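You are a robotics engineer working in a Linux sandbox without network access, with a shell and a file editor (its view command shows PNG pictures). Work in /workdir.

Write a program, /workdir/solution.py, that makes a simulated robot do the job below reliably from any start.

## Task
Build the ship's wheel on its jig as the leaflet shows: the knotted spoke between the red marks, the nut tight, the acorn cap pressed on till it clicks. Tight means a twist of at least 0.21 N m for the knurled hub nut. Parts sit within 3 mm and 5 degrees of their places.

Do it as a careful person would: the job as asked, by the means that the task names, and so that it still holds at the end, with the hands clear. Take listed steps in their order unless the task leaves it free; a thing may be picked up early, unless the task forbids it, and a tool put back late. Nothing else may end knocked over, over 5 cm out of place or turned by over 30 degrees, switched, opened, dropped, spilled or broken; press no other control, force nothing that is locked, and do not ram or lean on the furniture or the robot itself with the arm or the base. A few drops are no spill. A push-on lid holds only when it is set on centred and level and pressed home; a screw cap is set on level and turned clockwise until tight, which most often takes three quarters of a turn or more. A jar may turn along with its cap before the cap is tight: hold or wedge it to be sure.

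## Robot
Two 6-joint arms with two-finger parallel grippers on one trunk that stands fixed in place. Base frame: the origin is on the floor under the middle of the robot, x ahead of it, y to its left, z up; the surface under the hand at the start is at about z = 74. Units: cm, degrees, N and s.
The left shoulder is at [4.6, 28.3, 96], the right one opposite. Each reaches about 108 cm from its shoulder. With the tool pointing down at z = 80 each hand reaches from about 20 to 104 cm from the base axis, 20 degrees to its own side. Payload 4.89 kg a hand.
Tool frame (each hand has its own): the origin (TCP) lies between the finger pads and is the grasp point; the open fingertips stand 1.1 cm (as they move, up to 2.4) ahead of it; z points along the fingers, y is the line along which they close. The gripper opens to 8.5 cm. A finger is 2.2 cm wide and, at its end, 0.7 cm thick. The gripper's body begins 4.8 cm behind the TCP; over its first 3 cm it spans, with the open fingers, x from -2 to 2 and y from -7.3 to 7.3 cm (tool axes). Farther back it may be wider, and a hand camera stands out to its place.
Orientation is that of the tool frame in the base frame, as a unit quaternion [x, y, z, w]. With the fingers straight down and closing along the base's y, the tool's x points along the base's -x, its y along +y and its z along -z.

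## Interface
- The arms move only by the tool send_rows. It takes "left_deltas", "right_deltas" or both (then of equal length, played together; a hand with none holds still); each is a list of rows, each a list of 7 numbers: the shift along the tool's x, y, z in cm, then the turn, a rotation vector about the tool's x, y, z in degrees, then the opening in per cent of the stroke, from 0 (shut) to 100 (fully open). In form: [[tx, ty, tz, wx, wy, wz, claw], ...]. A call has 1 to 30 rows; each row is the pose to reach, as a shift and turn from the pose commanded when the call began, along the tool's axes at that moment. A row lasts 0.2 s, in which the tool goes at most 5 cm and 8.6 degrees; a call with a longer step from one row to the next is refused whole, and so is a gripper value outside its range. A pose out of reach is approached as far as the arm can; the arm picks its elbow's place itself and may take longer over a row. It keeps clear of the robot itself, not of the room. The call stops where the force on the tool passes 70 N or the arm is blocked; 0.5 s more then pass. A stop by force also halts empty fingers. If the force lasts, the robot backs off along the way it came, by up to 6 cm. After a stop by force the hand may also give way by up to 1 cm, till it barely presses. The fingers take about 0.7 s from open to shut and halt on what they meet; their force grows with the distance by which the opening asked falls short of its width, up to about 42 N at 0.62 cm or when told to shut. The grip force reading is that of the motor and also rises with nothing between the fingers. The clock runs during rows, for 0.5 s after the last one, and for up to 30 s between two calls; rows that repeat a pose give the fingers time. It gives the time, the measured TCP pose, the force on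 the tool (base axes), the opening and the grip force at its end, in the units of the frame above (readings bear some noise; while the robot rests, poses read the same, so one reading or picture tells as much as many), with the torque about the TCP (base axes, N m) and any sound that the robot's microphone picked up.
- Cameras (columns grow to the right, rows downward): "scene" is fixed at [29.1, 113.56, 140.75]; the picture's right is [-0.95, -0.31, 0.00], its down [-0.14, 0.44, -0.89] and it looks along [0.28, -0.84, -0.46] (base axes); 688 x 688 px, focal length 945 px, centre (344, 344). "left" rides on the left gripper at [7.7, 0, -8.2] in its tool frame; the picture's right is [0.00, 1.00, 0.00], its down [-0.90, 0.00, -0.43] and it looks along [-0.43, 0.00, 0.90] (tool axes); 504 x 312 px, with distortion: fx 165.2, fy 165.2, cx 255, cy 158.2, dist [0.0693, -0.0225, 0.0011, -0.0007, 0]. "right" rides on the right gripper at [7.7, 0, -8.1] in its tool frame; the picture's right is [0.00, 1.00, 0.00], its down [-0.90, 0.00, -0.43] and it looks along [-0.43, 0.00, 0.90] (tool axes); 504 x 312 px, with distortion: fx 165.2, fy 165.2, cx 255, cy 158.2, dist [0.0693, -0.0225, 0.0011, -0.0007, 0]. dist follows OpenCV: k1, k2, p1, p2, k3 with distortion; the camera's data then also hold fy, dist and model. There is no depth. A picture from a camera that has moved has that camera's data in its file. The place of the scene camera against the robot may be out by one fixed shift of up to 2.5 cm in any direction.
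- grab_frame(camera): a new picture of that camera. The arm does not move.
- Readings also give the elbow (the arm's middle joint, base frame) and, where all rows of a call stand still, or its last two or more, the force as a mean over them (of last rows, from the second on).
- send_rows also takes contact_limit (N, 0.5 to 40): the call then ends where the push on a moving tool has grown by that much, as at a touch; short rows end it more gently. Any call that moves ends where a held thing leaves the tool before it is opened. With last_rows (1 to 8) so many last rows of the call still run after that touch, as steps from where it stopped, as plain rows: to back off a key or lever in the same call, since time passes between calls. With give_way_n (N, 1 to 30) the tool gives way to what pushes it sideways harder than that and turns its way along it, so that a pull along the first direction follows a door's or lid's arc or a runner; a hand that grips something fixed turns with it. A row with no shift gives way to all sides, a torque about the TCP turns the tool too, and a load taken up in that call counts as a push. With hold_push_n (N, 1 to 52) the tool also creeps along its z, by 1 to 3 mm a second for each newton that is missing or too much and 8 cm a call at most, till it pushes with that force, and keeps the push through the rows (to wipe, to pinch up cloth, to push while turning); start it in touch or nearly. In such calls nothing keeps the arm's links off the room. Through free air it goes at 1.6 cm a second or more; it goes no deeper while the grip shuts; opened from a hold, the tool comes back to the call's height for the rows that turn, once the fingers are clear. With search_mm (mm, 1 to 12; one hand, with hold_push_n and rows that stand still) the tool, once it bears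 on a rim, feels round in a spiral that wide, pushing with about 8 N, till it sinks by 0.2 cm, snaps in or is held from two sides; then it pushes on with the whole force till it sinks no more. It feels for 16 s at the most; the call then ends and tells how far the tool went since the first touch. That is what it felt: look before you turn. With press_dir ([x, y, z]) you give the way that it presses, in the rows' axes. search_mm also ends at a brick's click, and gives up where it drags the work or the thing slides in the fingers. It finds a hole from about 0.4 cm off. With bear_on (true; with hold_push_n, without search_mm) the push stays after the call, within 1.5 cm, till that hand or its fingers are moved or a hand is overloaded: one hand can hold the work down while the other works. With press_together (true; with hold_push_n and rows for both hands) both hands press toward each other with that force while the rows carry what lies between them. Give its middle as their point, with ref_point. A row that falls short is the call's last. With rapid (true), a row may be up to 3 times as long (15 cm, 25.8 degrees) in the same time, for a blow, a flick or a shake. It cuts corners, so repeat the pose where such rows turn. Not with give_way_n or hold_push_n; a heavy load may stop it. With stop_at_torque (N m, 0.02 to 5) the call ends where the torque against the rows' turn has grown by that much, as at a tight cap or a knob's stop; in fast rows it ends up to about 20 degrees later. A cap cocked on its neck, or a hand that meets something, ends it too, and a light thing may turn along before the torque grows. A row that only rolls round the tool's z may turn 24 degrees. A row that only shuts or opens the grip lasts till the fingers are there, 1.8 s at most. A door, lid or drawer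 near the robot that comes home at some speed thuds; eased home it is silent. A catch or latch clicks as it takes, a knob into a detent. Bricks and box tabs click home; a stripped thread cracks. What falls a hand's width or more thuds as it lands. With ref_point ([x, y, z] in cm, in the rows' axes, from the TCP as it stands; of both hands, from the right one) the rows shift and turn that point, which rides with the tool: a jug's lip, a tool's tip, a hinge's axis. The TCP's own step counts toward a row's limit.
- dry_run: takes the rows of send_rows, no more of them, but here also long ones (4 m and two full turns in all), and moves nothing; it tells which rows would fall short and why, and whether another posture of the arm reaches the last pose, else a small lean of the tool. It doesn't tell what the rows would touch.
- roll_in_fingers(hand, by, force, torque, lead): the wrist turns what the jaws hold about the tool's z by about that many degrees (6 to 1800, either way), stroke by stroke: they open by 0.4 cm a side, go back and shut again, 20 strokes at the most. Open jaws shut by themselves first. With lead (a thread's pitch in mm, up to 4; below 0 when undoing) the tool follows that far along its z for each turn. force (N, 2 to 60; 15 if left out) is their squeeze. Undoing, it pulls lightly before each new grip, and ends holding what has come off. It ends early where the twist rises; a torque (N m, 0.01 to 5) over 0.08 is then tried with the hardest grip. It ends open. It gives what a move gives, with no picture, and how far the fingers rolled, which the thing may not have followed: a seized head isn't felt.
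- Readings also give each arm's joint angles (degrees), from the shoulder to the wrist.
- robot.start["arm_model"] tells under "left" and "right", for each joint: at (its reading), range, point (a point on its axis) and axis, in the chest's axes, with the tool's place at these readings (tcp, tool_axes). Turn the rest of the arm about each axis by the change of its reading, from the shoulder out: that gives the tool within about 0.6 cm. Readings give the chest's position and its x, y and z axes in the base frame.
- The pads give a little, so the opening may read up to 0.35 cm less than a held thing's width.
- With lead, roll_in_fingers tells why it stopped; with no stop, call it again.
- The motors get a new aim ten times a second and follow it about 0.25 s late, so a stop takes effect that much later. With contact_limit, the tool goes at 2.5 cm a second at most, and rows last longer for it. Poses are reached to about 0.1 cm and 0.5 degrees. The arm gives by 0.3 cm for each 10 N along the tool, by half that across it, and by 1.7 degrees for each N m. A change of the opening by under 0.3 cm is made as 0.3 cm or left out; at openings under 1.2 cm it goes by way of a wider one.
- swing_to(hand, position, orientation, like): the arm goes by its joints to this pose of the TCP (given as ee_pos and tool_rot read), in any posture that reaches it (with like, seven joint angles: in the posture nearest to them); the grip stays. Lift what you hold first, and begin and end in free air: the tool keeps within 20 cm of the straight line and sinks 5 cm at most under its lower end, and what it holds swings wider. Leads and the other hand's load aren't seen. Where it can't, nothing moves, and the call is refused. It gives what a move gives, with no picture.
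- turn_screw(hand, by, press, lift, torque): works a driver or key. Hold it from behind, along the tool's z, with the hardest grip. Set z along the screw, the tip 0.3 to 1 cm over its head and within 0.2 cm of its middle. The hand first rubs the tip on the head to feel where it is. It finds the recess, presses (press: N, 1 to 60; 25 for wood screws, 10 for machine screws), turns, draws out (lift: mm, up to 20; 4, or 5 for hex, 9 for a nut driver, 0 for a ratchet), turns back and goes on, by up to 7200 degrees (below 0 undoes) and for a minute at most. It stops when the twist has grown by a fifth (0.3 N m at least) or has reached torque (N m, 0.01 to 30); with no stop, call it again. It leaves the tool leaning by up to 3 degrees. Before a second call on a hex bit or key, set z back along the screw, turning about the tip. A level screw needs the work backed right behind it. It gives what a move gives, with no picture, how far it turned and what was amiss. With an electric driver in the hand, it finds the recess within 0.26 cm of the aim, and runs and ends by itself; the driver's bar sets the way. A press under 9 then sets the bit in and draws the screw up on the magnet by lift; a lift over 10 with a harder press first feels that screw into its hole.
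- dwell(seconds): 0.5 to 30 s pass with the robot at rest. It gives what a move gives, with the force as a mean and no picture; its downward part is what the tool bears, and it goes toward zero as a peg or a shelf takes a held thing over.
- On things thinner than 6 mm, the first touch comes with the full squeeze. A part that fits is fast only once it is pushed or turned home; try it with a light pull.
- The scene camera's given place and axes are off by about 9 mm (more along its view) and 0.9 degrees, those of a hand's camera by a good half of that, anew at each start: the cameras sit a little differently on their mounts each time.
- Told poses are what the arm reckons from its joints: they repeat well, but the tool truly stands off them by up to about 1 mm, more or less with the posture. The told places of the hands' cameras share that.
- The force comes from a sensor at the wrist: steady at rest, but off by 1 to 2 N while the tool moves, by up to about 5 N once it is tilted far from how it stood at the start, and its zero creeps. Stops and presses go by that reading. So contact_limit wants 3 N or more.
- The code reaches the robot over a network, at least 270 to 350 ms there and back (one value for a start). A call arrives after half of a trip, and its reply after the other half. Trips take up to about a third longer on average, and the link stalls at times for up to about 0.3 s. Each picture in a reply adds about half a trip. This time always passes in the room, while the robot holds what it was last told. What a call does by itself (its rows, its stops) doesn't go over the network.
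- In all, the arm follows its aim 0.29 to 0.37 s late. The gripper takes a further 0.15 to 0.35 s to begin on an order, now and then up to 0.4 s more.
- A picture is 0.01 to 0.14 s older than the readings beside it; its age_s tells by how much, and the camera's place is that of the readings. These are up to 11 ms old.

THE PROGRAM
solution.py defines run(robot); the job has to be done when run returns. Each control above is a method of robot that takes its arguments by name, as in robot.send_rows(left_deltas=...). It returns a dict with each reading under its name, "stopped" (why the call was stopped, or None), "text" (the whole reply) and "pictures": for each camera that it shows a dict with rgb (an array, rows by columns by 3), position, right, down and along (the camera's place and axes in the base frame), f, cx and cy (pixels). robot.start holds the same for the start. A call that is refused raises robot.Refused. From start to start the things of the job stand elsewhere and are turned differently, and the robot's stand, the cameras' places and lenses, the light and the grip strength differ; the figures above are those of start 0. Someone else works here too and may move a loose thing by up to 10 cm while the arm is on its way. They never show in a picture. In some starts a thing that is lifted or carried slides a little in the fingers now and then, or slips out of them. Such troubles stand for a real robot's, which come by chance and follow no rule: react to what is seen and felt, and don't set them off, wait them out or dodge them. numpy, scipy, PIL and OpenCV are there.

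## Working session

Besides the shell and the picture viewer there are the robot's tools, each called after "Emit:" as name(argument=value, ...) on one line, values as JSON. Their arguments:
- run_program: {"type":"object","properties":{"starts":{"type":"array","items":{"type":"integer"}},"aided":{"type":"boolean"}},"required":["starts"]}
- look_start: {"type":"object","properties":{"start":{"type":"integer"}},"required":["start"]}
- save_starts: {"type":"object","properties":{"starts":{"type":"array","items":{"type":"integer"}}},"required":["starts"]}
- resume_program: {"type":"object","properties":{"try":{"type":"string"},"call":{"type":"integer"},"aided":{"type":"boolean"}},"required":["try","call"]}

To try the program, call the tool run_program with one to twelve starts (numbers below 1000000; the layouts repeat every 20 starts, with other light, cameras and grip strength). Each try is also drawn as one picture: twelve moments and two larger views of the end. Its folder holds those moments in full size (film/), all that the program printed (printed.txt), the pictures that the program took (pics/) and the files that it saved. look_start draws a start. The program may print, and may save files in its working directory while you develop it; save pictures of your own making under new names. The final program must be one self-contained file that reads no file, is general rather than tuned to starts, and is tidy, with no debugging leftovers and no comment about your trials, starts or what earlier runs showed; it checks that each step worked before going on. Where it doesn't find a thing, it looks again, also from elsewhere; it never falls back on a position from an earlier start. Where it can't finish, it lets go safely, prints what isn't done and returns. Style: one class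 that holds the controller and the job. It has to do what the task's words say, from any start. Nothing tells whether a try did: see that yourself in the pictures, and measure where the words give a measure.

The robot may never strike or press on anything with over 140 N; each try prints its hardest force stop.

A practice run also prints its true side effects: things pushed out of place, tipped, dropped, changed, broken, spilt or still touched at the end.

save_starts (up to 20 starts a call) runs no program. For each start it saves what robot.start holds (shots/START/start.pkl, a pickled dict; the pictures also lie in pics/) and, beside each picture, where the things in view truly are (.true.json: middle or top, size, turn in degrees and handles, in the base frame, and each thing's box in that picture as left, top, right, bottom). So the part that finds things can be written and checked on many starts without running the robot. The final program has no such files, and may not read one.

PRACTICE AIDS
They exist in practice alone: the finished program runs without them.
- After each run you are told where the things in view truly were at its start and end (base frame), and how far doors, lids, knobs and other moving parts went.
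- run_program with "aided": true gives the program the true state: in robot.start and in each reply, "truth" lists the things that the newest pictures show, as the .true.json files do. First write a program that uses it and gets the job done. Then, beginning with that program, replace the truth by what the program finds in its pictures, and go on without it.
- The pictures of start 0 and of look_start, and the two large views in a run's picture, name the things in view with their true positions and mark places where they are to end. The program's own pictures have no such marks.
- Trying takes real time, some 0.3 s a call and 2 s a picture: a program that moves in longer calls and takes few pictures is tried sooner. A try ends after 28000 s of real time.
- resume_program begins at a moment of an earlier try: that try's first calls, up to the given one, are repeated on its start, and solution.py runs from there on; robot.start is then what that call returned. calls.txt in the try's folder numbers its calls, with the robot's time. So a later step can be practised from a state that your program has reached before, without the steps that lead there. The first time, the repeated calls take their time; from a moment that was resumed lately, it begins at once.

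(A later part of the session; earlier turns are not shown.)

View /workdir/tmp/z0.png

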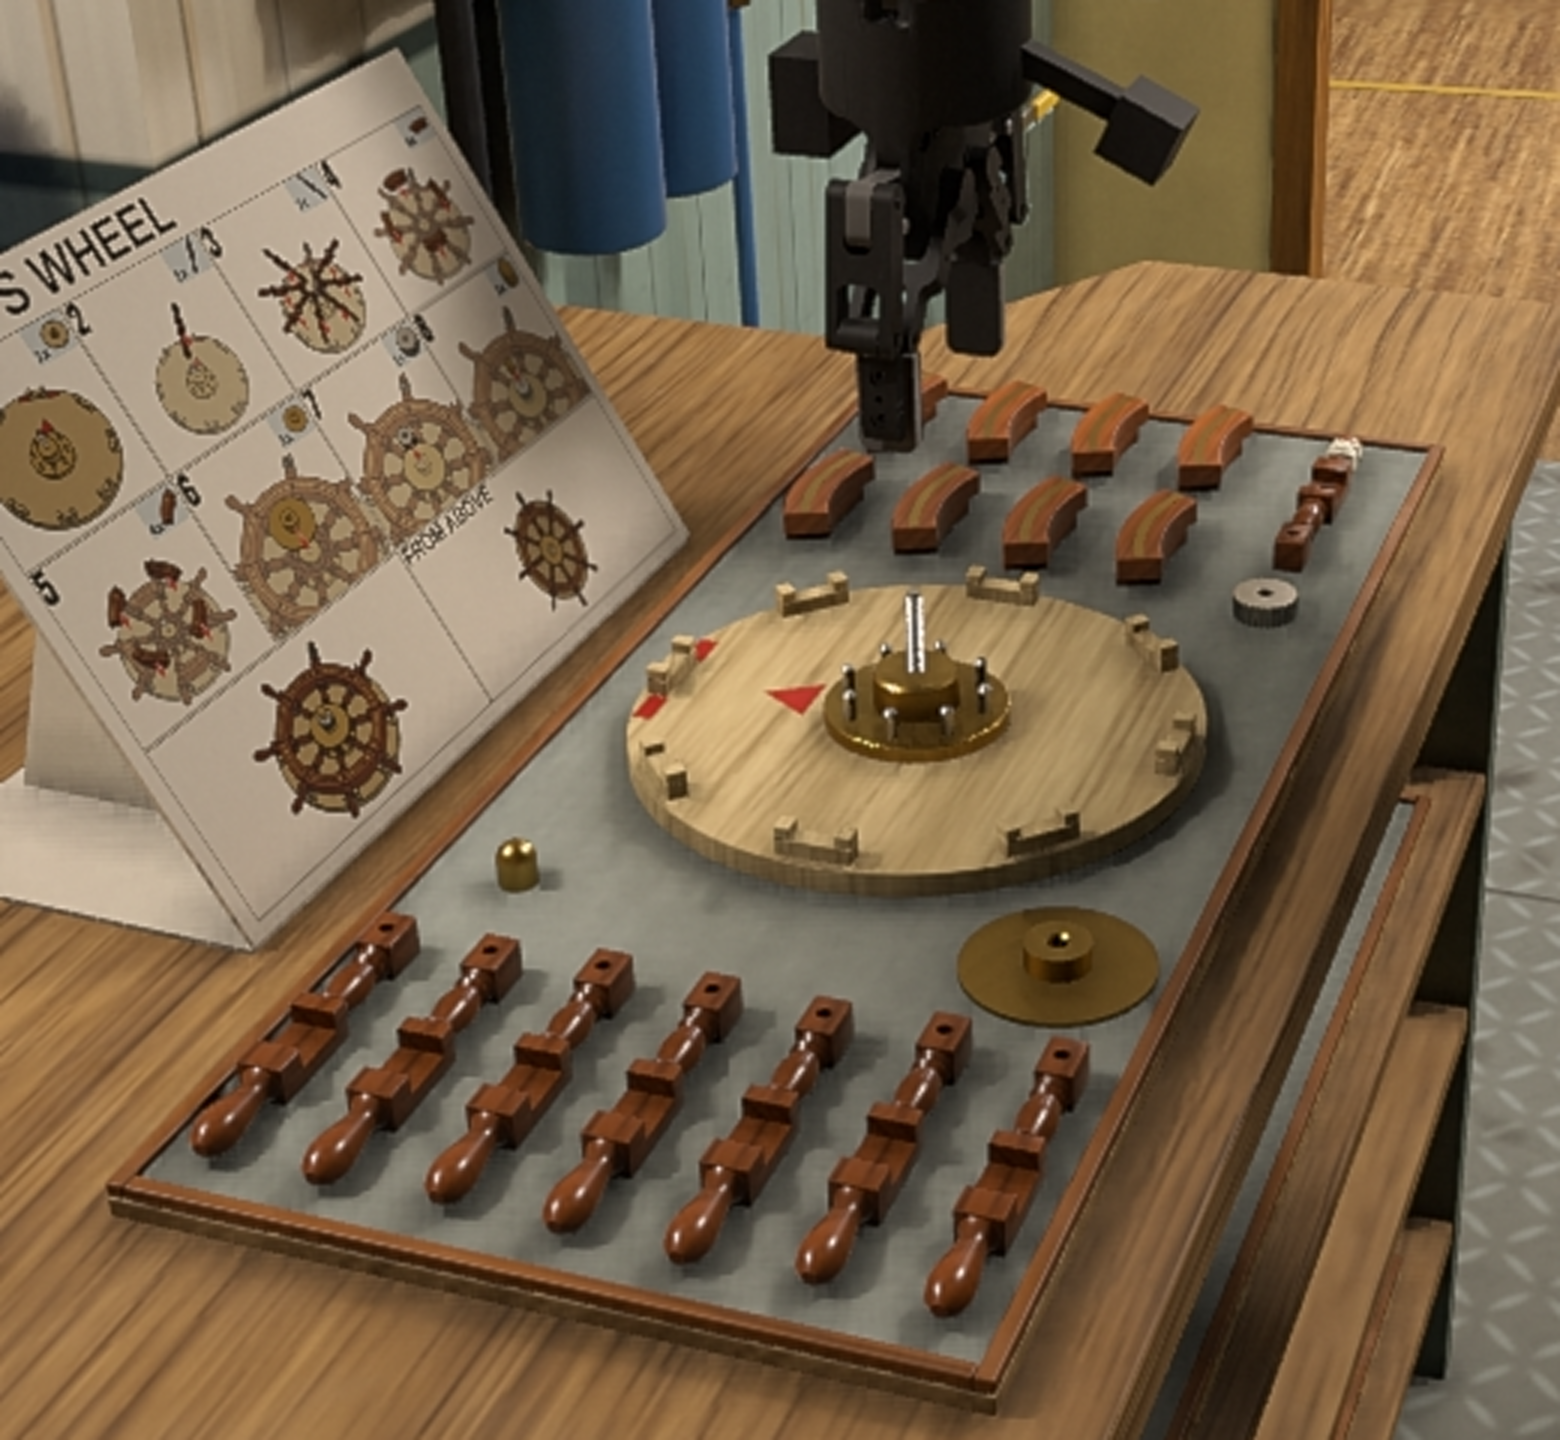

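View /workdir/tmp/sc0.png

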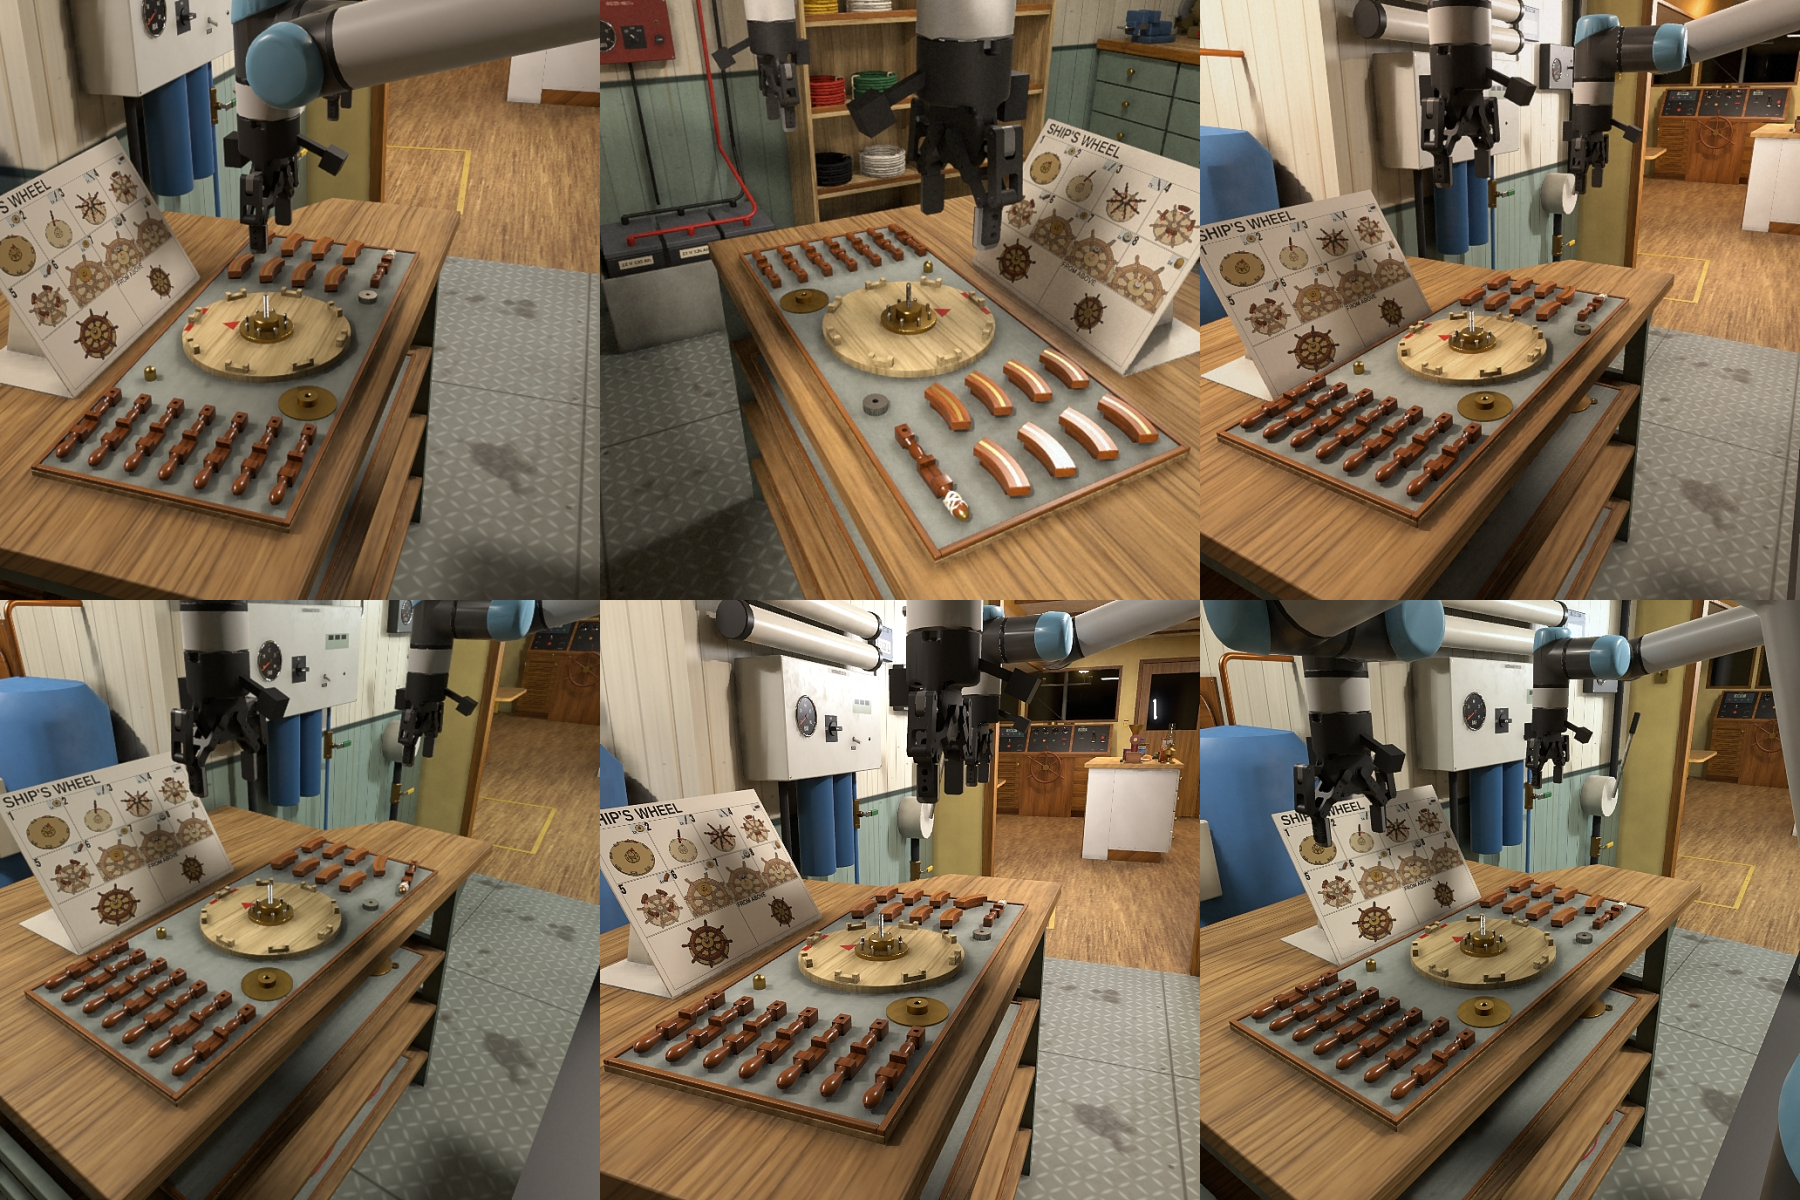

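View /workdir/tmp/sc6.png

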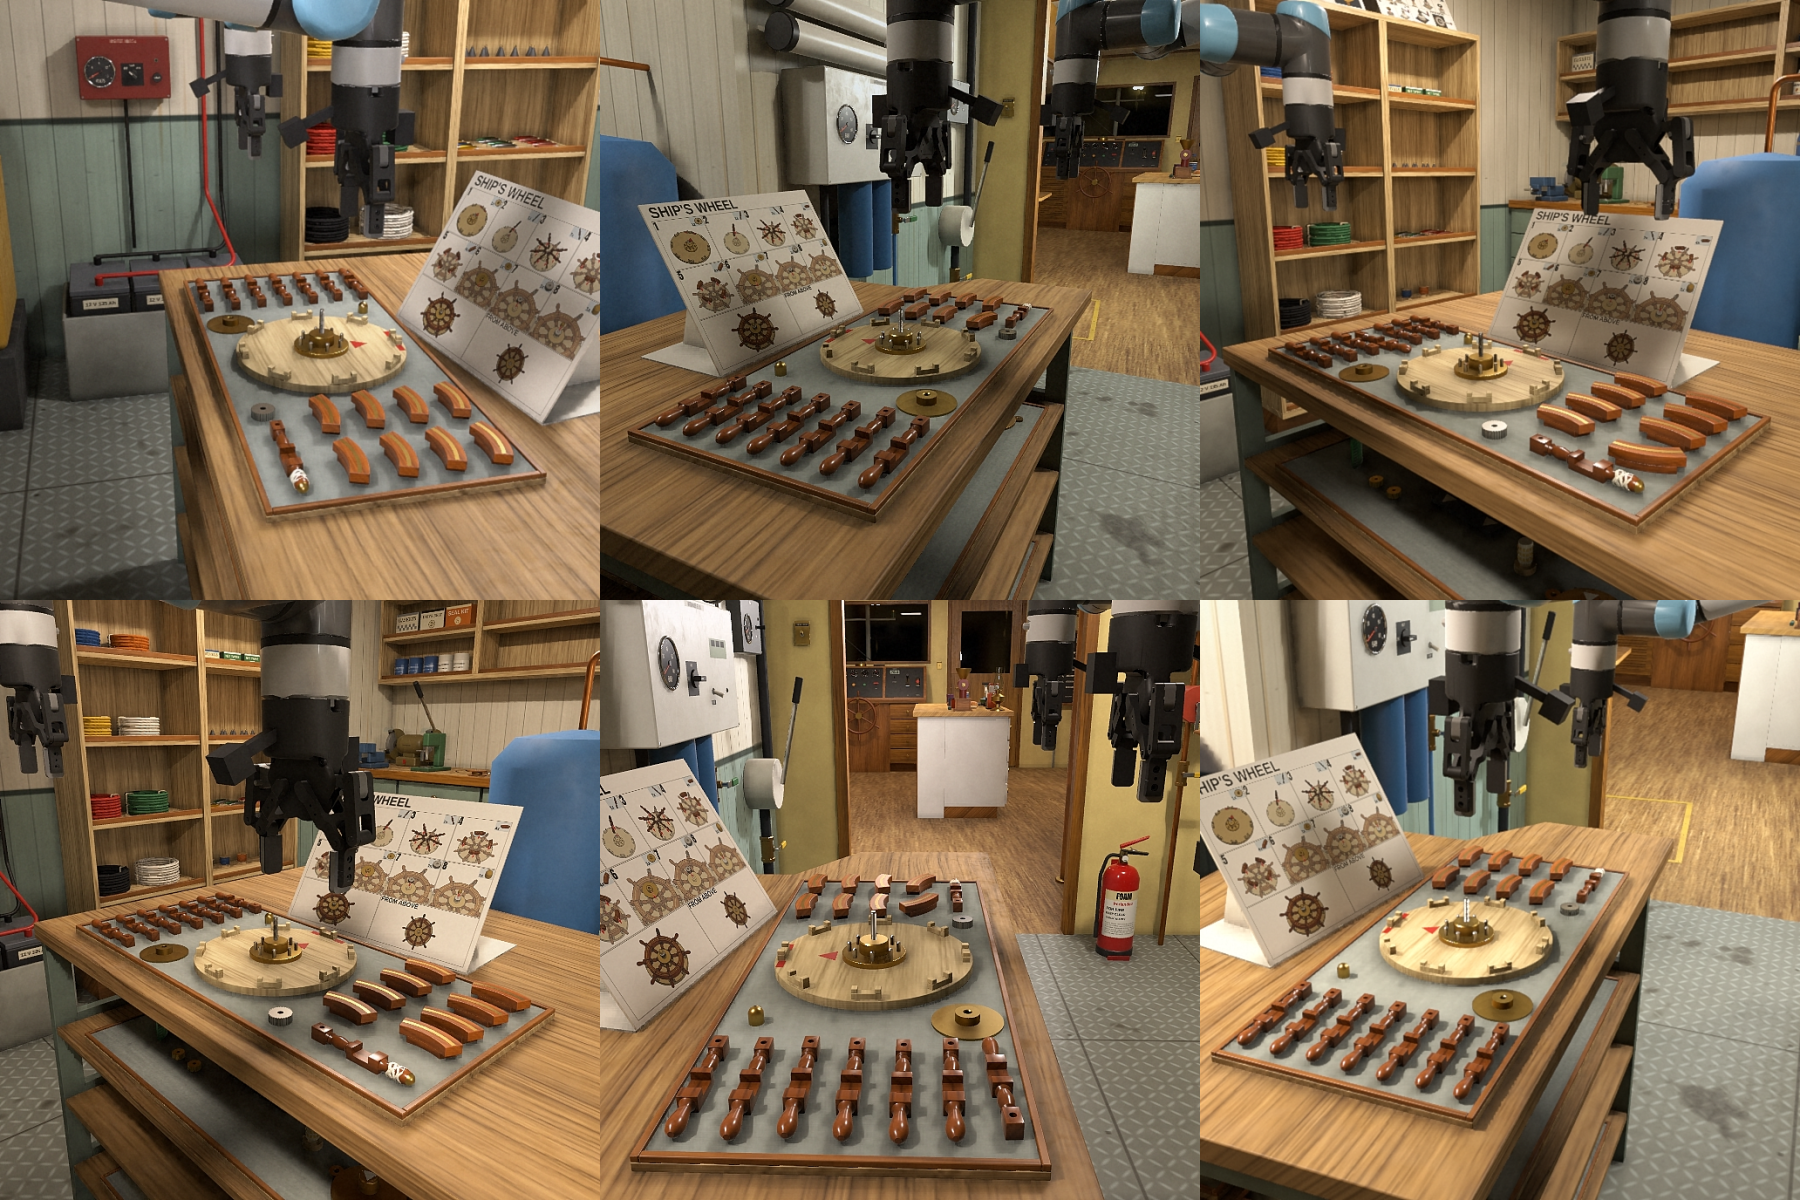

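View /workdir/tmp/sc12.png

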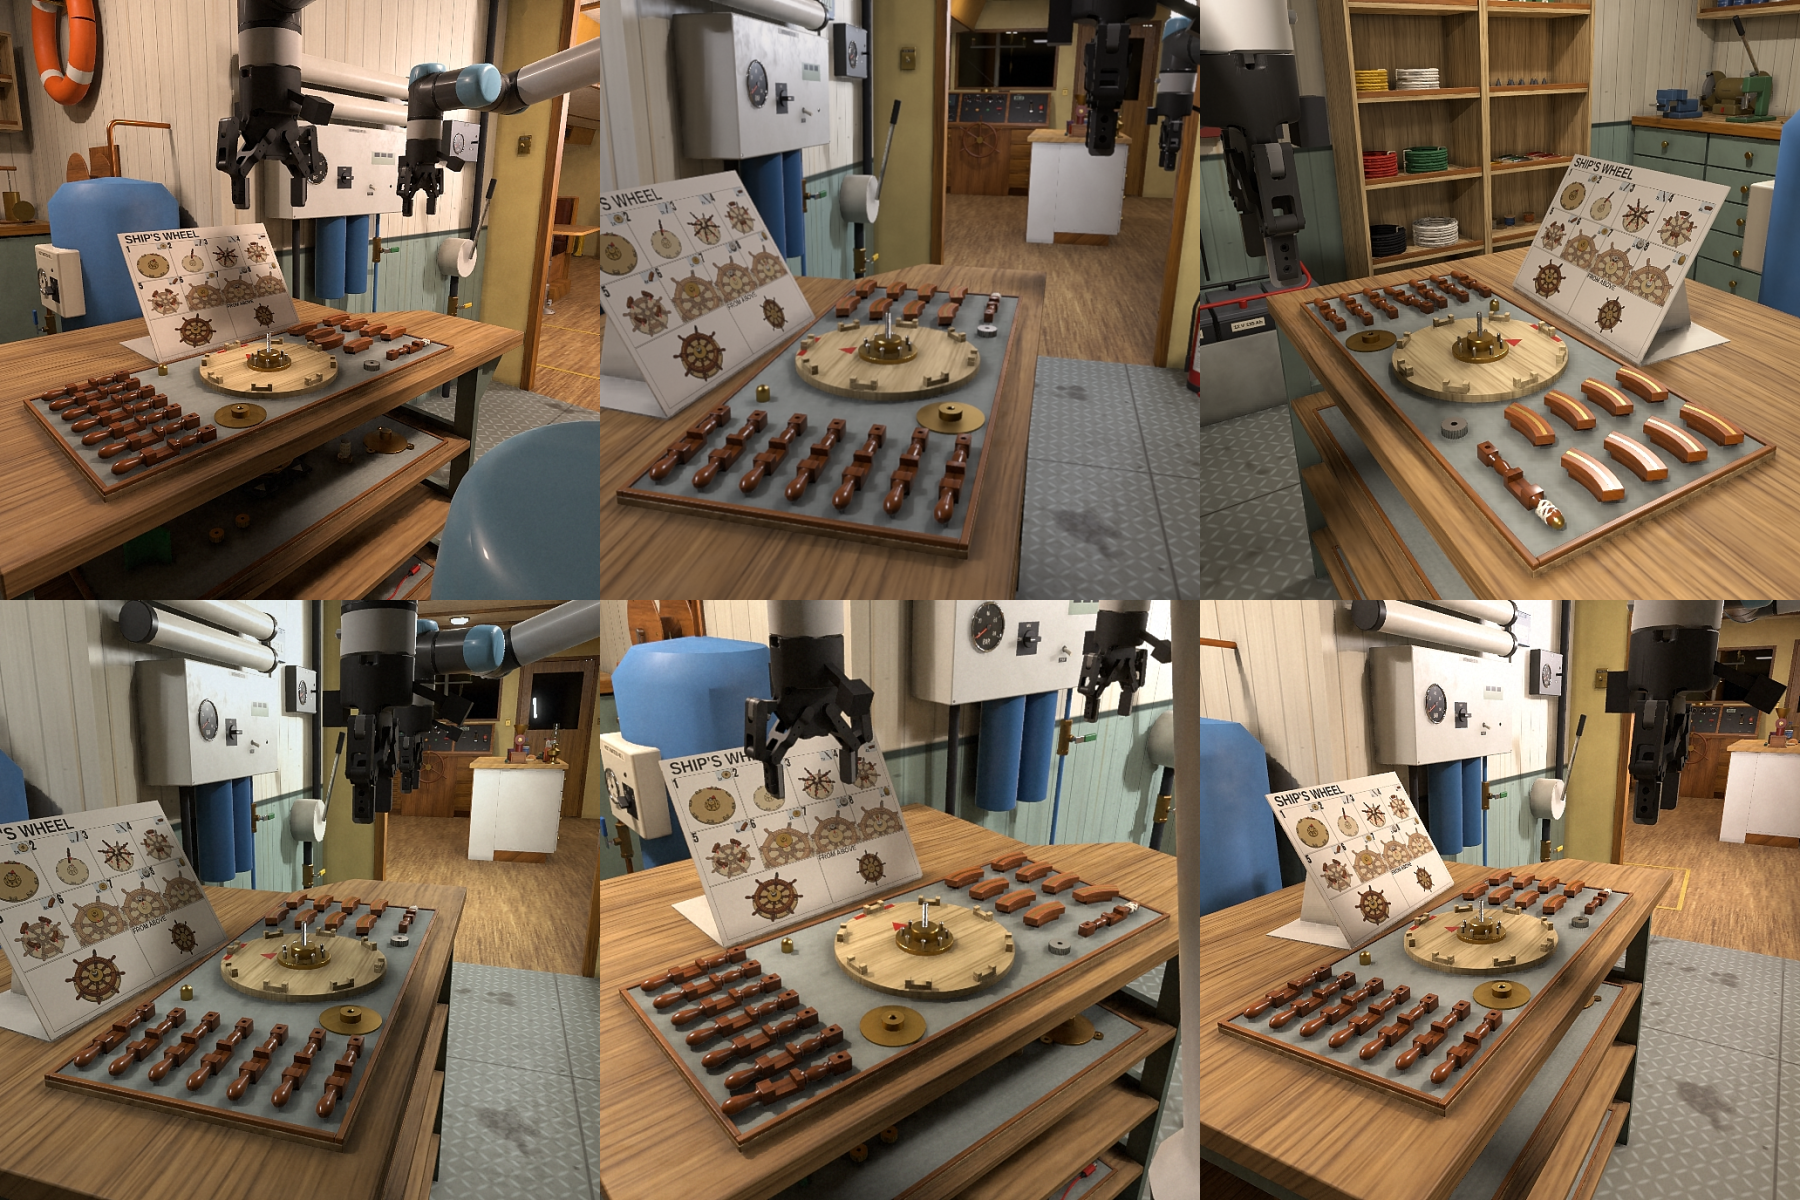

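```bash
cd /workdir; python3 -c "
import json, numpy as np
for i in range(20):
    th={}
    for c in ['scene','left','right']:
        for t in json.load(open(f'/workdir/shots/{i}/pics/000_{c}.true.json'))['things']:
            th[(t['name'],tuple(t['centre']))]=t
    rims=[t for k,t in th.items() if 'rim' in k[0]]
    sp=[t for k,t in th.items() if 'turned' in k[0]]
    kg=[t for k,t in th.items() if 'king' in k[0]]
    o=np.array([np.median([t['centre'][0] for t in sp if t['yaw']==90.0]),0])
    print(i,len(th),[(t['name'][:6],t['centre'],t['yaw'],t['tilt']) for t in th.values() if t['yaw'] not in (0.0,90.0,-90.0) or t['tilt']!=0], 'rim0',rims[0]['centre'])
"
```

```text
0 16 [] rim0 [83.7, -16.5, 76.3]
1 16 [] rim0 [83.7, -31.5, 76.3]
2 16 [('curved', [65.4, -27.5, 76.3], -174.0, 0)] rim0 [83.7, -16.5, 76.3]
3 16 [('knotte', [56.6, -31.4, 76.1], 105.0, 0), ('curved', [64.2, -32.1, 76.3], 24.0, 0)] rim0 [83.7, -21.5, 76.3]
4 16 [('curved', [64.5, -39.4, 76.3], -31.0, 0)] rim0 [83.7, -26.5, 76.3]
5 16 [('curved', [58.2, -32.1, 76.3], 9.0, 0)] rim0 [78.7, -21.5, 76.3]
6 16 [] rim0 [83.7, -16.5, 76.3]
7 16 [('curved', [68.2, -25.8, 76.3], -14.0, 0)] rim0 [88.7, -26.5, 76.3]
8 16 [('turned', [74.6, 21.2, 76.1], -84.0, 0), ('curved', [69.0, -39.5, 76.3], -154.0, 0)] rim0 [88.7, -26.5, 76.3]
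9 16 [('curved', [76.5, -23.7, 76.3], -3.0, 0)] rim0 [93.7, -11.5, 76.3]
10 16 [('turned', [66.1, 28.9, 76.1], -86.0, 0), ('curved', [74.5, -22.8, 76.3], 141.0, 0), ('curved', [74.5, -34.4, 76.3], -27.0, 0)] rim0 [93.7, -21.5, 76.3]
11 16 [] rim0 [88.7, -21.5, 76.3]
12 16 [('curved', [77.4, -19.4, 76.3], -178.0, 0), ('curved', [71.3, -22.0, 76.3], 3.0, 0), ('curved', [71.6, -35.1, 76.3], 5.0, 0)] rim0 [88.7, -21.5, 76.3]
13 16 [] rim0 [98.7, -11.5, 76.3]
14 16 [('turned', [85.7, 18.9, 76.1], 101.0, 0)] rim0 [98.7, -31.5, 76.3]
15 16 [] rim0 [83.7, -31.5, 76.3]
16 16 [('turned', [51.6, 27.0, 76.2], 84.0, 1), ('curved', [59.5, -39.8, 76.3], -22.0, 0)] rim0 [78.7, -26.5, 76.3]
17 16 [] rim0 [98.7, -26.5, 76.3]
18 16 [] rim0 [93.7, -16.5, 76.3]
19 16 [('turned', [66.2, 26.5, 76.1], -97.0, 0), ('curved', [64.0, -26.0, 76.3], 30.0, 0), ('curved', [63.8, -39.6, 76.3], -12.0, 0)] rim0 [83.7, -26.5, 76.3]
```

```bash
cd /workdir; cat > tmp/g.py <<'E'
import pickle, numpy as np
s=pickle.load(open('/workdir/shots/0/start.pkl','rb'))
p=s['pictures']['scene']
def ray(u,v): 
    return p['along']+p['right']*(u-p['cx'])/p['f']+p['down']*(v-p['cy'])/p['f']
def hit(u,v,z):
    r=ray(u/3,v/3+140); return p['position']+r*(z-p['position'][2])/r[2]
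for n,a in dict(leaf1=(252,950,74),leaf2=(688,535,74),t1=(110,1190,75.5),t2=(995,1390,75.5),t3=(1440,448,75.5),jig=(916,725,76.5),nut=(1265,605,76),cap=(517,875,75.5),plate=(1058,968,75.4)).items(): print(n,hit(*a).round(1))
# leaflet top right corner assuming same y as bottom right
b=hit(688,535,74); r=ray(397/3,48/3+140); print(p['position']+r*(b[1]-p['position'][1])/r[1])
E
python3 tmp/g.py
```

```text
leaf1 [90.8 30.  74. ]
leaf2 [ 90.  -12.2  74. ]
t1 [85.9 46.8 75.5]
t2 [52.4 46.6 75.5]
t3 [ 52.9 -33.   75.5]
jig [69.5  7.7 76.5]
nut [ 57.4 -10.   76. ]
cap [81.8 23.4 75.5]
plate [57.8 22.7 75.4]
[104.80902759 -12.18654418  99.60926129]
```

```bash
cd /workdir; cat > solution.py <<'E'
import numpy as np, pickle, os, time
from scipy.spatial.transform import Rotation as Rot
R0=np.array([[-1,0,0],[0,1,0],[0,0,-1.]])
def Rz(a): return Rot.from_euler('z',a,degrees=True).as_matrix()
def Ry(a): return Rot.from_euler('y',a,degrees=True).as_matrix()
def Rx(a): return Rot.from_euler('x',a,degrees=True).as_matrix()
class C:
    def __init__(s,robot):
        s.r=robot; s.last=robot.start
        s.cmd={h:(np.array(robot.start[h+'_ee_pos']),Rot.from_quat(robot.start[h+'_tool_rot']).as_matrix()) for h in('left','right')}
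        s.claw={'left':100,'right':100}; s.log=[]
    def go(s,h,p,R,claw=None,**kw):
        p0,Ra=s.cmd[h]; p=np.array(p,float)
        if claw is not None: s.claw[h]=claw
        d=Ra.T@(p-p0); w=Rot.from_matrix(Ra.T@R).as_rotvec(degrees=True)
        n=int(max(1,np.ceil(np.linalg.norm(d)/3),np.ceil(np.linalg.norm(w)/8)))
        rows=[list(d*k/n)+list(w*k/n)+[s.claw[h]] for k in range(1,n+1)]
        rows+= [rows[-1]]*2
        t=time.time()
        o=s.r.send_rows(**{h+'_deltas':rows[:30]},**kw); s.last=o
        s.cmd[h]=(p,R)
        print(h,p,o[h+'_ee_pos'],o['stopped'],o[h+'_joint angles'],list(o['pictures'].keys()),round(time.time()-t,2),o['clock'])
        return o
    def snap(s,h,tag):
        t=time.time()
        o=s.r.grab_frame(camera=h)
        print('snap',tag,list(o.keys()),time.time()-t)
        s.log.append(dict(tag=tag,h=h,pic=dict(o['pictures'][h]),pos=s.last[h+'_ee_pos'],rot=s.last[h+'_tool_rot'],width=s.last[h+'_grip_width'],truth=o.get('truth')))
        return o
def run(robot):
    c=C(robot); print(os.getcwd(), os.listdir('.'), os.path.exists('/workdir/tmp'))
    o=c.go('left',[75,20,100],Ry(-30)@R0); print(o['text'])
    for y in (20,9,-1):
        for x,z in((86,94),(82,87)):
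            c.go('left',[x,y,z],Ry(-30)@R0); o=c.snap('left','leaf')
    print(o['text'])
    c.go('left',[72,7,95],R0); c.snap('left','jig')
    for yaw in (0,45,90,-45,-90):
        c.go('left',[71,6,86],Rz(yaw)@R0); c.snap('left','jig')
    c.go('left',[66,6,86],R0)
    c.go('left',[66,6,83],Ry(-30)@R0); c.snap('left','jigside')
    c.go('left',[68,6,85],R0)
    for p in ([63,21,82],[88,23,82],[68,35,82],[63.5,35,79.5],[58,35,79.5]):
        c.go('left',np.array(p)+[0,0,3],R0); c.go('left',p,R0); c.snap('left','parts')
    c.go('left',[60.7,35,81],Rz(90)@R0); c.snap('left','parts')
    c.go('left',[60.7,40,81],Rz(90)@R0); c.snap('left','parts')
    c.go('left',[54,35,81],R0)
    c.go('left',[54,35,81],Ry(-35)@R0); c.snap('left','parts')
    c.go('left',[60,35,95],R0)
    for p in ([66,-25,90],[65,-25,80],[72,-16.5,80],[65,-11,80],[60,-16.5,80]):
        c.go('right',p,R0); c.snap('right','rparts')
    c.go('right',[65,-16.5,81],Rz(90)@R0); c.snap('right','rparts')
    c.go('right',[65,-10,82],Rz(-90)@Ry(-30)@R0); c.snap('right','rparts')
    pickle.dump(c.log,open('log.pkl','wb'))
E
```

```text
(no output)
```

Emit:
run_program(starts=[0], aided=true)

```text
start 0: the program ran to its end; ended at 111 s after 66 calls; force stops 0; side effects: none; picture: runs/002_start0/film.png
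truly, at the start (base frame, cm): knotted king spoke middle [58.0, -25.0, 76.1], turned -90.0 degrees; turned wheel spoke middle [55.8, 35.2, 76.1], turned 90.0 degrees; turned wheel spoke middle [60.7, 35.0, 76.1], turned 90.0 degrees; turned wheel spoke middle [65.6, 35.4, 76.1], turned 90.0 degrees; turned wheel spoke middle [70.5, 35.2, 76.1], turned 90.0 degrees; turned wheel spoke middle [75.4, 35.0, 76.1], turned 90.0 degrees; turned wheel spoke middle [80.3, 35.4, 76.1], turned 90.0 degrees; turned wheel spoke middle [85.2, 35.2, 76.1], turned 90.0 degrees; curved rim piece middle [83.7, -16.5, 76.3], turned 0.0 degrees; curved rim piece middle [83.7, -28.5, 76.3], turned 0.0 degrees; curved rim piece middle [77.5, -16.5, 76.3], turned 0.0 degrees; curved rim piece middle [77.5, -28.5, 76.3], turned 0.0 degrees; curved rim piece middle [71.3, -16.5, 76.3], turned 0.0 degrees; curved rim piece middle [71.3, -28.5, 76.3], turned 0.0 degrees; curved rim piece middle [65.1, -16.5, 76.3], turned 0.0 degrees; curved rim piece middle [65.1, -28.5, 76.3], turned 0.0 degrees
truly, at the end (base frame, cm): knotted king spoke middle [58.0, -25.0, 76.1], turned -90.0 degrees; turned wheel spoke middle [55.8, 35.2, 76.1], turned 90.0 degrees; turned wheel spoke middle [60.7, 35.0, 76.1], turned 90.0 degrees; turned wheel spoke middle [65.6, 35.4, 76.1], turned 90.0 degrees; turned wheel spoke middle [70.5, 35.2, 76.1], turned 90.0 degrees; turned wheel spoke middle [75.4, 35.0, 76.1], turned 90.0 degrees; turned wheel spoke middle [80.3, 35.4, 76.1], turned 90.0 degrees; turned wheel spoke middle [85.2, 35.2, 76.1], turned 90.0 degrees; curved rim piece middle [83.7, -16.5, 76.3], turned 0.0 degrees; curved rim piece middle [83.7, -28.5, 76.3], turned 0.0 degrees; curved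 rim piece middle [77.5, -16.5, 76.3], turned 0.0 degrees; curved rim piece middle [77.5, -28.5, 76.3], turned 0.0 degrees; curved rim piece middle [71.3, -16.5, 76.3], turned 0.0 degrees; curved rim piece middle [71.3, -28.5, 76.3], turned 0.0 degrees; curved rim piece middle [62.2, -13.2, 76.3], turned -2.0 degrees; curved rim piece middle [65.1, -28.5, 76.3], turned 0.0 degrees
 0.0, 110.0, 139.0, 90.0, -6.5] [] 1.16 66.1
snap parts ['stopped', 'text', 'taken', 'truth', 'pictures'] 0.7133963108062744
left [58.  35.  82.5] [57.99, 34.98, 82.52] None [-7.1, 20.0, 0.0, 118.2, 138.4, 90.0, -7.2] [] 1.58 68.6
left [58.  35.  79.5] [58.02, 35.0, 79.52] None [-7.1, 23.6, 0.0, 119.3, 143.0, 90.0, -7.2] [] 1.14 70.2
snap parts ['stopped', 'text', 'taken', 'truth', 'pictures'] 0.6028378009796143
left [60.7 35.  81. ] [60.64, 35.0, 80.97] None [-6.7, 24.5, 0.0, 114.2, 138.6, 90.2, 83.2] [] 3.05 74.5
snap parts ['stopped', 'text', 'taken', 'truth', 'pictures'] 0.7747712135314941
left [60.7 40.  81. ] [60.7, 40.01, 81.09] None [-12.0, 24.1, 0.0, 114.7, 138.7, 90.2, 77.8] [] 1.54 76.8
snap parts ['stopped', 'text', 'taken', 'truth', 'pictures'] 0.642340898513794
left [54. 35. 81.] [53.98, 34.99, 81.04] None [-7.7, 17.7, 0.0, 125.1, 142.8, 90.1, -7.8] [] 2.91 81.2
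left [54. 35. 81.] [54.04, 35.07, 81.03] None [-11.2, 26.4, 0.0, 146.3, 207.2, 83.5, -9.2] [] 1.99 83.5
snap parts ['stopped', 'text', 'taken', 'truth', 'pictures'] 0.7269527912139893
left [60. 35. 95.] [59.91, 34.97, 95.06] None [-6.8, 11.0, 0.0, 107.1, 118.2, 90.0, -6.9] [] 1.96 86.7
right [ 66. -25.  90.] [65.97, -24.95, 89.99] None [3.5, 24.3, 0.0, 97.3, 121.7, 90.2, 3.6] [] 2.05 89.3
snap rparts ['stopped', 'text', 'taken', 'truth', 'pictures'] 0.7366101741790771
right [ 65. -25.  80.] [64.95, -24.96, 79.99] None [3.6, 31.8, 0.0, 103.7, 135.5, 90.2, 3.7] [] 1.8 92.0
snap rparts ['stopped', 'text', 'taken', 'truth', 'pictures'] 0.774430513381958
right [ 72.  -16.5  80. ] [71.97, -16.45, 80.03] None [10.3, 41.5, 0.0, 85.5, 127.1, 90.2, 10.4] [] 1.73 94.7
snap rparts ['stopped', 'text', 'taken', 'truth', 'pictures'] 0.5875651836395264
right [ 65. -11.  80.] [64.95, -10.96, 80.08] None [16.2, 37.1, 0.0, 93.8, 130.9, 90.2, 16.3] [] 1.55 97.2
snap rparts ['stopped', 'text', 'taken', 'truth', 'pictures'] 0.7133047580718994
right [ 60.  -16.5  80. ] [59.96, -16.45, 80.01] None [12.4, 30.1, 0.0, 106.7, 136.8, 90.2, 12.6] [] 1.57 99.7
snap rparts ['stopped', 'text', 'taken', 'truth', 'pictures'] 0.6141178607940674
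right [ 65.  -16.5  81. ] [64.99, -16.45, 80.99] None [11.3, 33.8, 0.0, 97.9, 131.5, 89.9, -78.5] [] 2.89 104.0
snap rparts ['stopped', 'text', 'taken', 'truth', 'pictures'] 0.8808598518371582
right [ 65. -10.  82.] [65.0, -9.97, 82.08] None [26.3, 44.2, 0.0, 78.2, 108.1, 116.4, 119.7] [] 5.64 110.5
snap rparts ['stopped', 'text', 'taken', 'truth', 'pictures'] 1.0000522136688232
```

```bash
cd /workdir; ls runs/002_start0 runs/002_start0/*/ | head -80; head -c 5000 runs/002_start0/printed.txt; head -20 runs/002_start0/calls.txt | cut -c1-250
```

```text
runs/002_start0:
calls.txt
film
film.png
log.pkl
pics
printed.txt
solution.py

runs/002_start0/film/:
00_0s.png
01_10s.png
02_15s.png
03_27s.png
04_43s.png
05_56s.png
06_61s.png
07_75s.png
08_87s.png
09_97s.png
10_104s.png
11_111s.png

runs/002_start0/pics/:
000_left.json
000_left.png
000_right.json
000_right.png
000_scene.json
000_scene.png
003_left.json
003_left.png
006_left.json
006_left.png
009_left.json
009_left.png
011_left.json
011_left.png
014_left.json
014_left.png
016_left.json
016_left.png
019_left.json
019_left.png
021_left.json
021_left.png
024_left.json
024_left.png
026_left.json
026_left.png
029_left.json
029_left.png
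031_left.json
031_left.png
035_left.json
035_left.png
040_left.json
040_left.png
044_left.json
044_left.png
048_left.json
048_left.png
052_left.json
052_left.png
055_left.json
055_left.png
058_left.json
058_left.png
060_left.json
060_left.png
064_left.json
064_left.png
068_right.json
068_right.png
071_right.json
071_right.png
073_right.json
073_right.png
076_right.json
076_right.png
/workdir/runs/002_start0 ['.link', 'solution.py', 'printed.txt', 'pics'] True
left [ 75.  20. 100.] [74.98, 19.96, 100.05] None [8.4, 23.0, 0.0, 96.0, 148.6, 94.1, 7.3] [] 1.78 2.3
clock: 2.3
left_ee_pos: [74.98, 19.96, 100.05]
left_tool_rot: [0.0, 0.966, -0.001, 0.257]
left_ft_force: [0.2, 0.6, -1.1]
left_mean force: [0.81, 0.63, -0.64]
left_moment: [-0.02, -0.05, -0.08]
left_grip_width: 8.53
left_finger_force: 0.0
left_joint angles: [8.4, 23.0, 0.0, 96.0, 148.6, 94.1, 7.3]
left_elbow: [22.29, 38.9, 135.1]
right_ee_pos: [69.75, -35.03, 102.83]
right_tool_rot: [0.001, 1.0, -0.002, 0.001]
right_ft_force: [0.0, 0.1, -0.1]
right_mean force: [-0.02, 0.03, -0.05]
right_moment: [-0.02, -0.01, 0.01]
right_grip_width: 8.53
right_finger_force: 0.0
right_joint angles: [-5.8, 20.0, 0.0, 83.2, 103.3, 90.2, -5.6]
right_elbow: [20.5, -42.79, 135.91]
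left joints allow a turn about the tool's z of: [180.0, -160.0]
chest position: [0.01, -0.01, 95.99]
chest axes: [[1.0, 0.0, 0.0], [0.0, 1.0, 0.0], [0.0, 0.0, 1.0]]
left [86. 20. 94.] [85.99, 20.05, 93.99] None [7.1, 39.5, 0.0, 79.3, 148.6, 93.6, 6.1] [] 1.76 4.7
snap leaf ['stopped', 'text', 'taken', 'truth', 'pictures'] 0.7533252239227295
left [82. 20. 87.] [81.99, 20.0, 87.04] None [7.6, 40.5, 0.0, 89.7, 160.0, 93.9, 6.5] [] 1.69 7.2
snap leaf ['stopped', 'text', 'taken', 'truth', 'pictures'] 0.6211318969726562
left [86.  9. 94.] [85.97, 8.94, 93.98] None [15.8, 44.6, 0.0, 69.8, 143.4, 97.9, 13.7] [] 1.94 10.1
snap leaf ['stopped', 'text', 'taken', 'truth', 'pictures'] 0.7441883087158203
left [82.  9. 87.] [81.98, 9.02, 87.02] None [16.6, 45.0, 0.0, 80.7, 154.8, 98.3, 14.4] [] 1.61 12.6
snap leaf ['stopped', 'text', 'taken', 'truth', 'pictures'] 0.6351685523986816
left [86. -1. 94.] [85.95, -1.01, 94.0] None [22.8, 51.3, 0.0, 57.0, 136.3, 101.3, 19.9] [] 1.87 15.5
snap leaf ['stopped', 'text', 'taken', 'truth', 'pictures'] 0.813267707824707
left [82. -1. 87.] [82.0, -1.03, 87.01] None [24.0, 50.9, 0.0, 68.9, 147.7, 101.8, 21.0] [] 1.67 18.0
snap leaf ['stopped', 'text', 'taken', 'truth', 'pictures'] 0.7119388580322266
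taken
left [72.  7. 95.] [72.0, 7.02, 95.01] None [17.6, 37.3, 0.0, 68.3, 105.6, 89.9, 17.5] [] 2.25 21.1
snap jig ['stopped', 'text', 'taken', 'truth', 'pictures'] 0.7757143974304199
left [71.  6. 86.] [70.94, 6.01, 86.04] None [18.6, 41.4, 0.0, 75.4, 116.7, 89.9, 18.5] [] 1.68 23.8
snap jig ['stopped', 'text', 'taken', 'truth', 'pictures'] 0.6593656539916992
left [71.  6. 86.] [70.94, 6.01, 86.04] None [18.6, 41.3, 0.0, 75.5, 116.7, 89.9, 63.5] [] 2.22 26.9
snap jig ['stopped', 'text', 'taken', 'truth', 'pictures'] 0.8608527183532715
left [71.  6. 86.] [70.93, 6.01, 86.03] None [18.6, 41.3, 0.0, 75.5, 116.8, 89.9, 108.6] [] 2.06 30.1
snap jig ['stopped', 'text', 'taken', 'truth', 'pictures'] 0.7072916030883789
left [71.  6. 86.] [70.98, 6.0, 86.02] None [18.6, 41.4, 0.0, 75.3, 116.6, 90.0, -26.3] [] 3.58 35.4
snap jig ['stopped', 'text', 'taken', 'truth', 'pictures'] 0.7550408840179443
left [71.  6. 86.] [70.98, 6.0, 86.02] None [18.6, 41.5, 0.0, 75.2, 116.5, 90.1, -71.6] [] 2.01 38.5
snap jig ['stopped', 'text', 'taken', 'truth', 'pictures'] 0.635366678237915
left [66.  6. 86.] [65.98, 5.96, 86.0] None [20.0, 36.1, 0.0, 84.9, 121.1, 90.1, 19.8] [] 2.92 42.8
left [66.  6. 83.] [65.96, 6.03, 83.03] None [24.0, 36.5, 0.0, 105.3, 169.5, 101.6, 20.8] [] 1.8 45.0
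snap jigside ['stopped', 'text', 'taken', 'truth', 'pictures'] 0.6285696029663086
left [68.  6. 85.] [67.99, 6.03, 85.02] None [19.4, 38.8, 0.0, 81.8, 120.7, 90.1, 19.3] [] 1.8 47.7
left [63. 21. 85.] [63.0, 21.0, 85.03] None [7.5, 26.4, 0.0, 103.0, 129.5, 90.0, 7.4] [] 1.94 50.2
left [63. 21. 82.] [63.0, 21.01, 82.01] None [7.5, 29.1, 0.0, 104.3, 133.5, 90.0, 7.4] [] 1.37 51.8
snap parts ['stopped', 'text', 'taken', 'truth', 'pictures'] 0.6195271015167236
left [88. 23. 85.] [88.0, 23.02, 85.03] None [3.9, 56.1, 0.0, 49.4, 105.7, 90.0, 3.8] [] 2.6 55.6
left [88. 23. 82.] [87.98, 23.01, 82.01] None [3.9, 57.6, 0.0, 51.1, 108.9, 90.0, 3.8] [] 1.42 57.1
snap parts ['stopped', 'text', 'taken', 'truth', 'pictures'] 0.6446027755737305
left [68. 35. 85.] [68.01, 35.03, 85.03] None [-6.0, 28.2, 0.0, 100.0, 128.4, 90.0, -6.0] [] 2.43 60.7
left [68. 35. 82.] [68.02, 35.0, 82.06] None [-6.0, 30.8, 0.0, 101.2, 132.2, 90.0, -6.0] [] 1.3 62.2
snap parts ['stopped', 'text', 'taken', 'truth', 'pictures'] 0.6128549575805664
left [63.5 35.  82.5] [63.55, 35.0, 82.58] None [-6.4, 25.7, 0.0, 108.9, 134.8, 90.0, -6.5] [] 1.43 64.5
left [63.5 35.  79.5] [63.49, 34.97, 79.56] None [-6.4, 28.8, 0.0, 110.0, 139.0, 90.0, -6.5] [] 1.16 66.1
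snap parts ['stopped', 'text', 'taken', 'truth', 'pictures'] 0.7133963108062744
left [58.  35.  82.5] [57.99, 34.98, 82.52] None [-7.1, 20.0, 0.0, 118.2, 138.4, 90.0, -7.2] [] 1.58 68.6
left [58.  35.  79.5] [58.02, 35.0, 79.52] None [-7.1, 23.6, 0.0, 119.3, 143.0, 90.0, -7.2] [] 1.14 70.2
snap parts ['stopped', 'text', 'taken', 'truth', 'pictures'] 0.6028378009796143
left [60.7 35.  81. ] [601 2.3 s send_rows
2 4.7 s send_rows
3 5.0 s grab_frame
4 7.2 s send_rows
5 7.5 s grab_frame
6 10.1 s send_rows
7 10.4 s grab_frame
8 12.6 s send_rows
9 12.9 s grab_frame
10 15.5 s send_rows
11 15.8 s grab_frame
12 18.0 s send_rows
13 18.4 s grab_frame
14 21.1 s send_rows
15 21.5 s grab_frame
16 23.8 s send_rows
17 24.1 s grab_frame
18 26.9 s send_rows
19 27.3 s grab_frame
20 30.1 s send_rows
```

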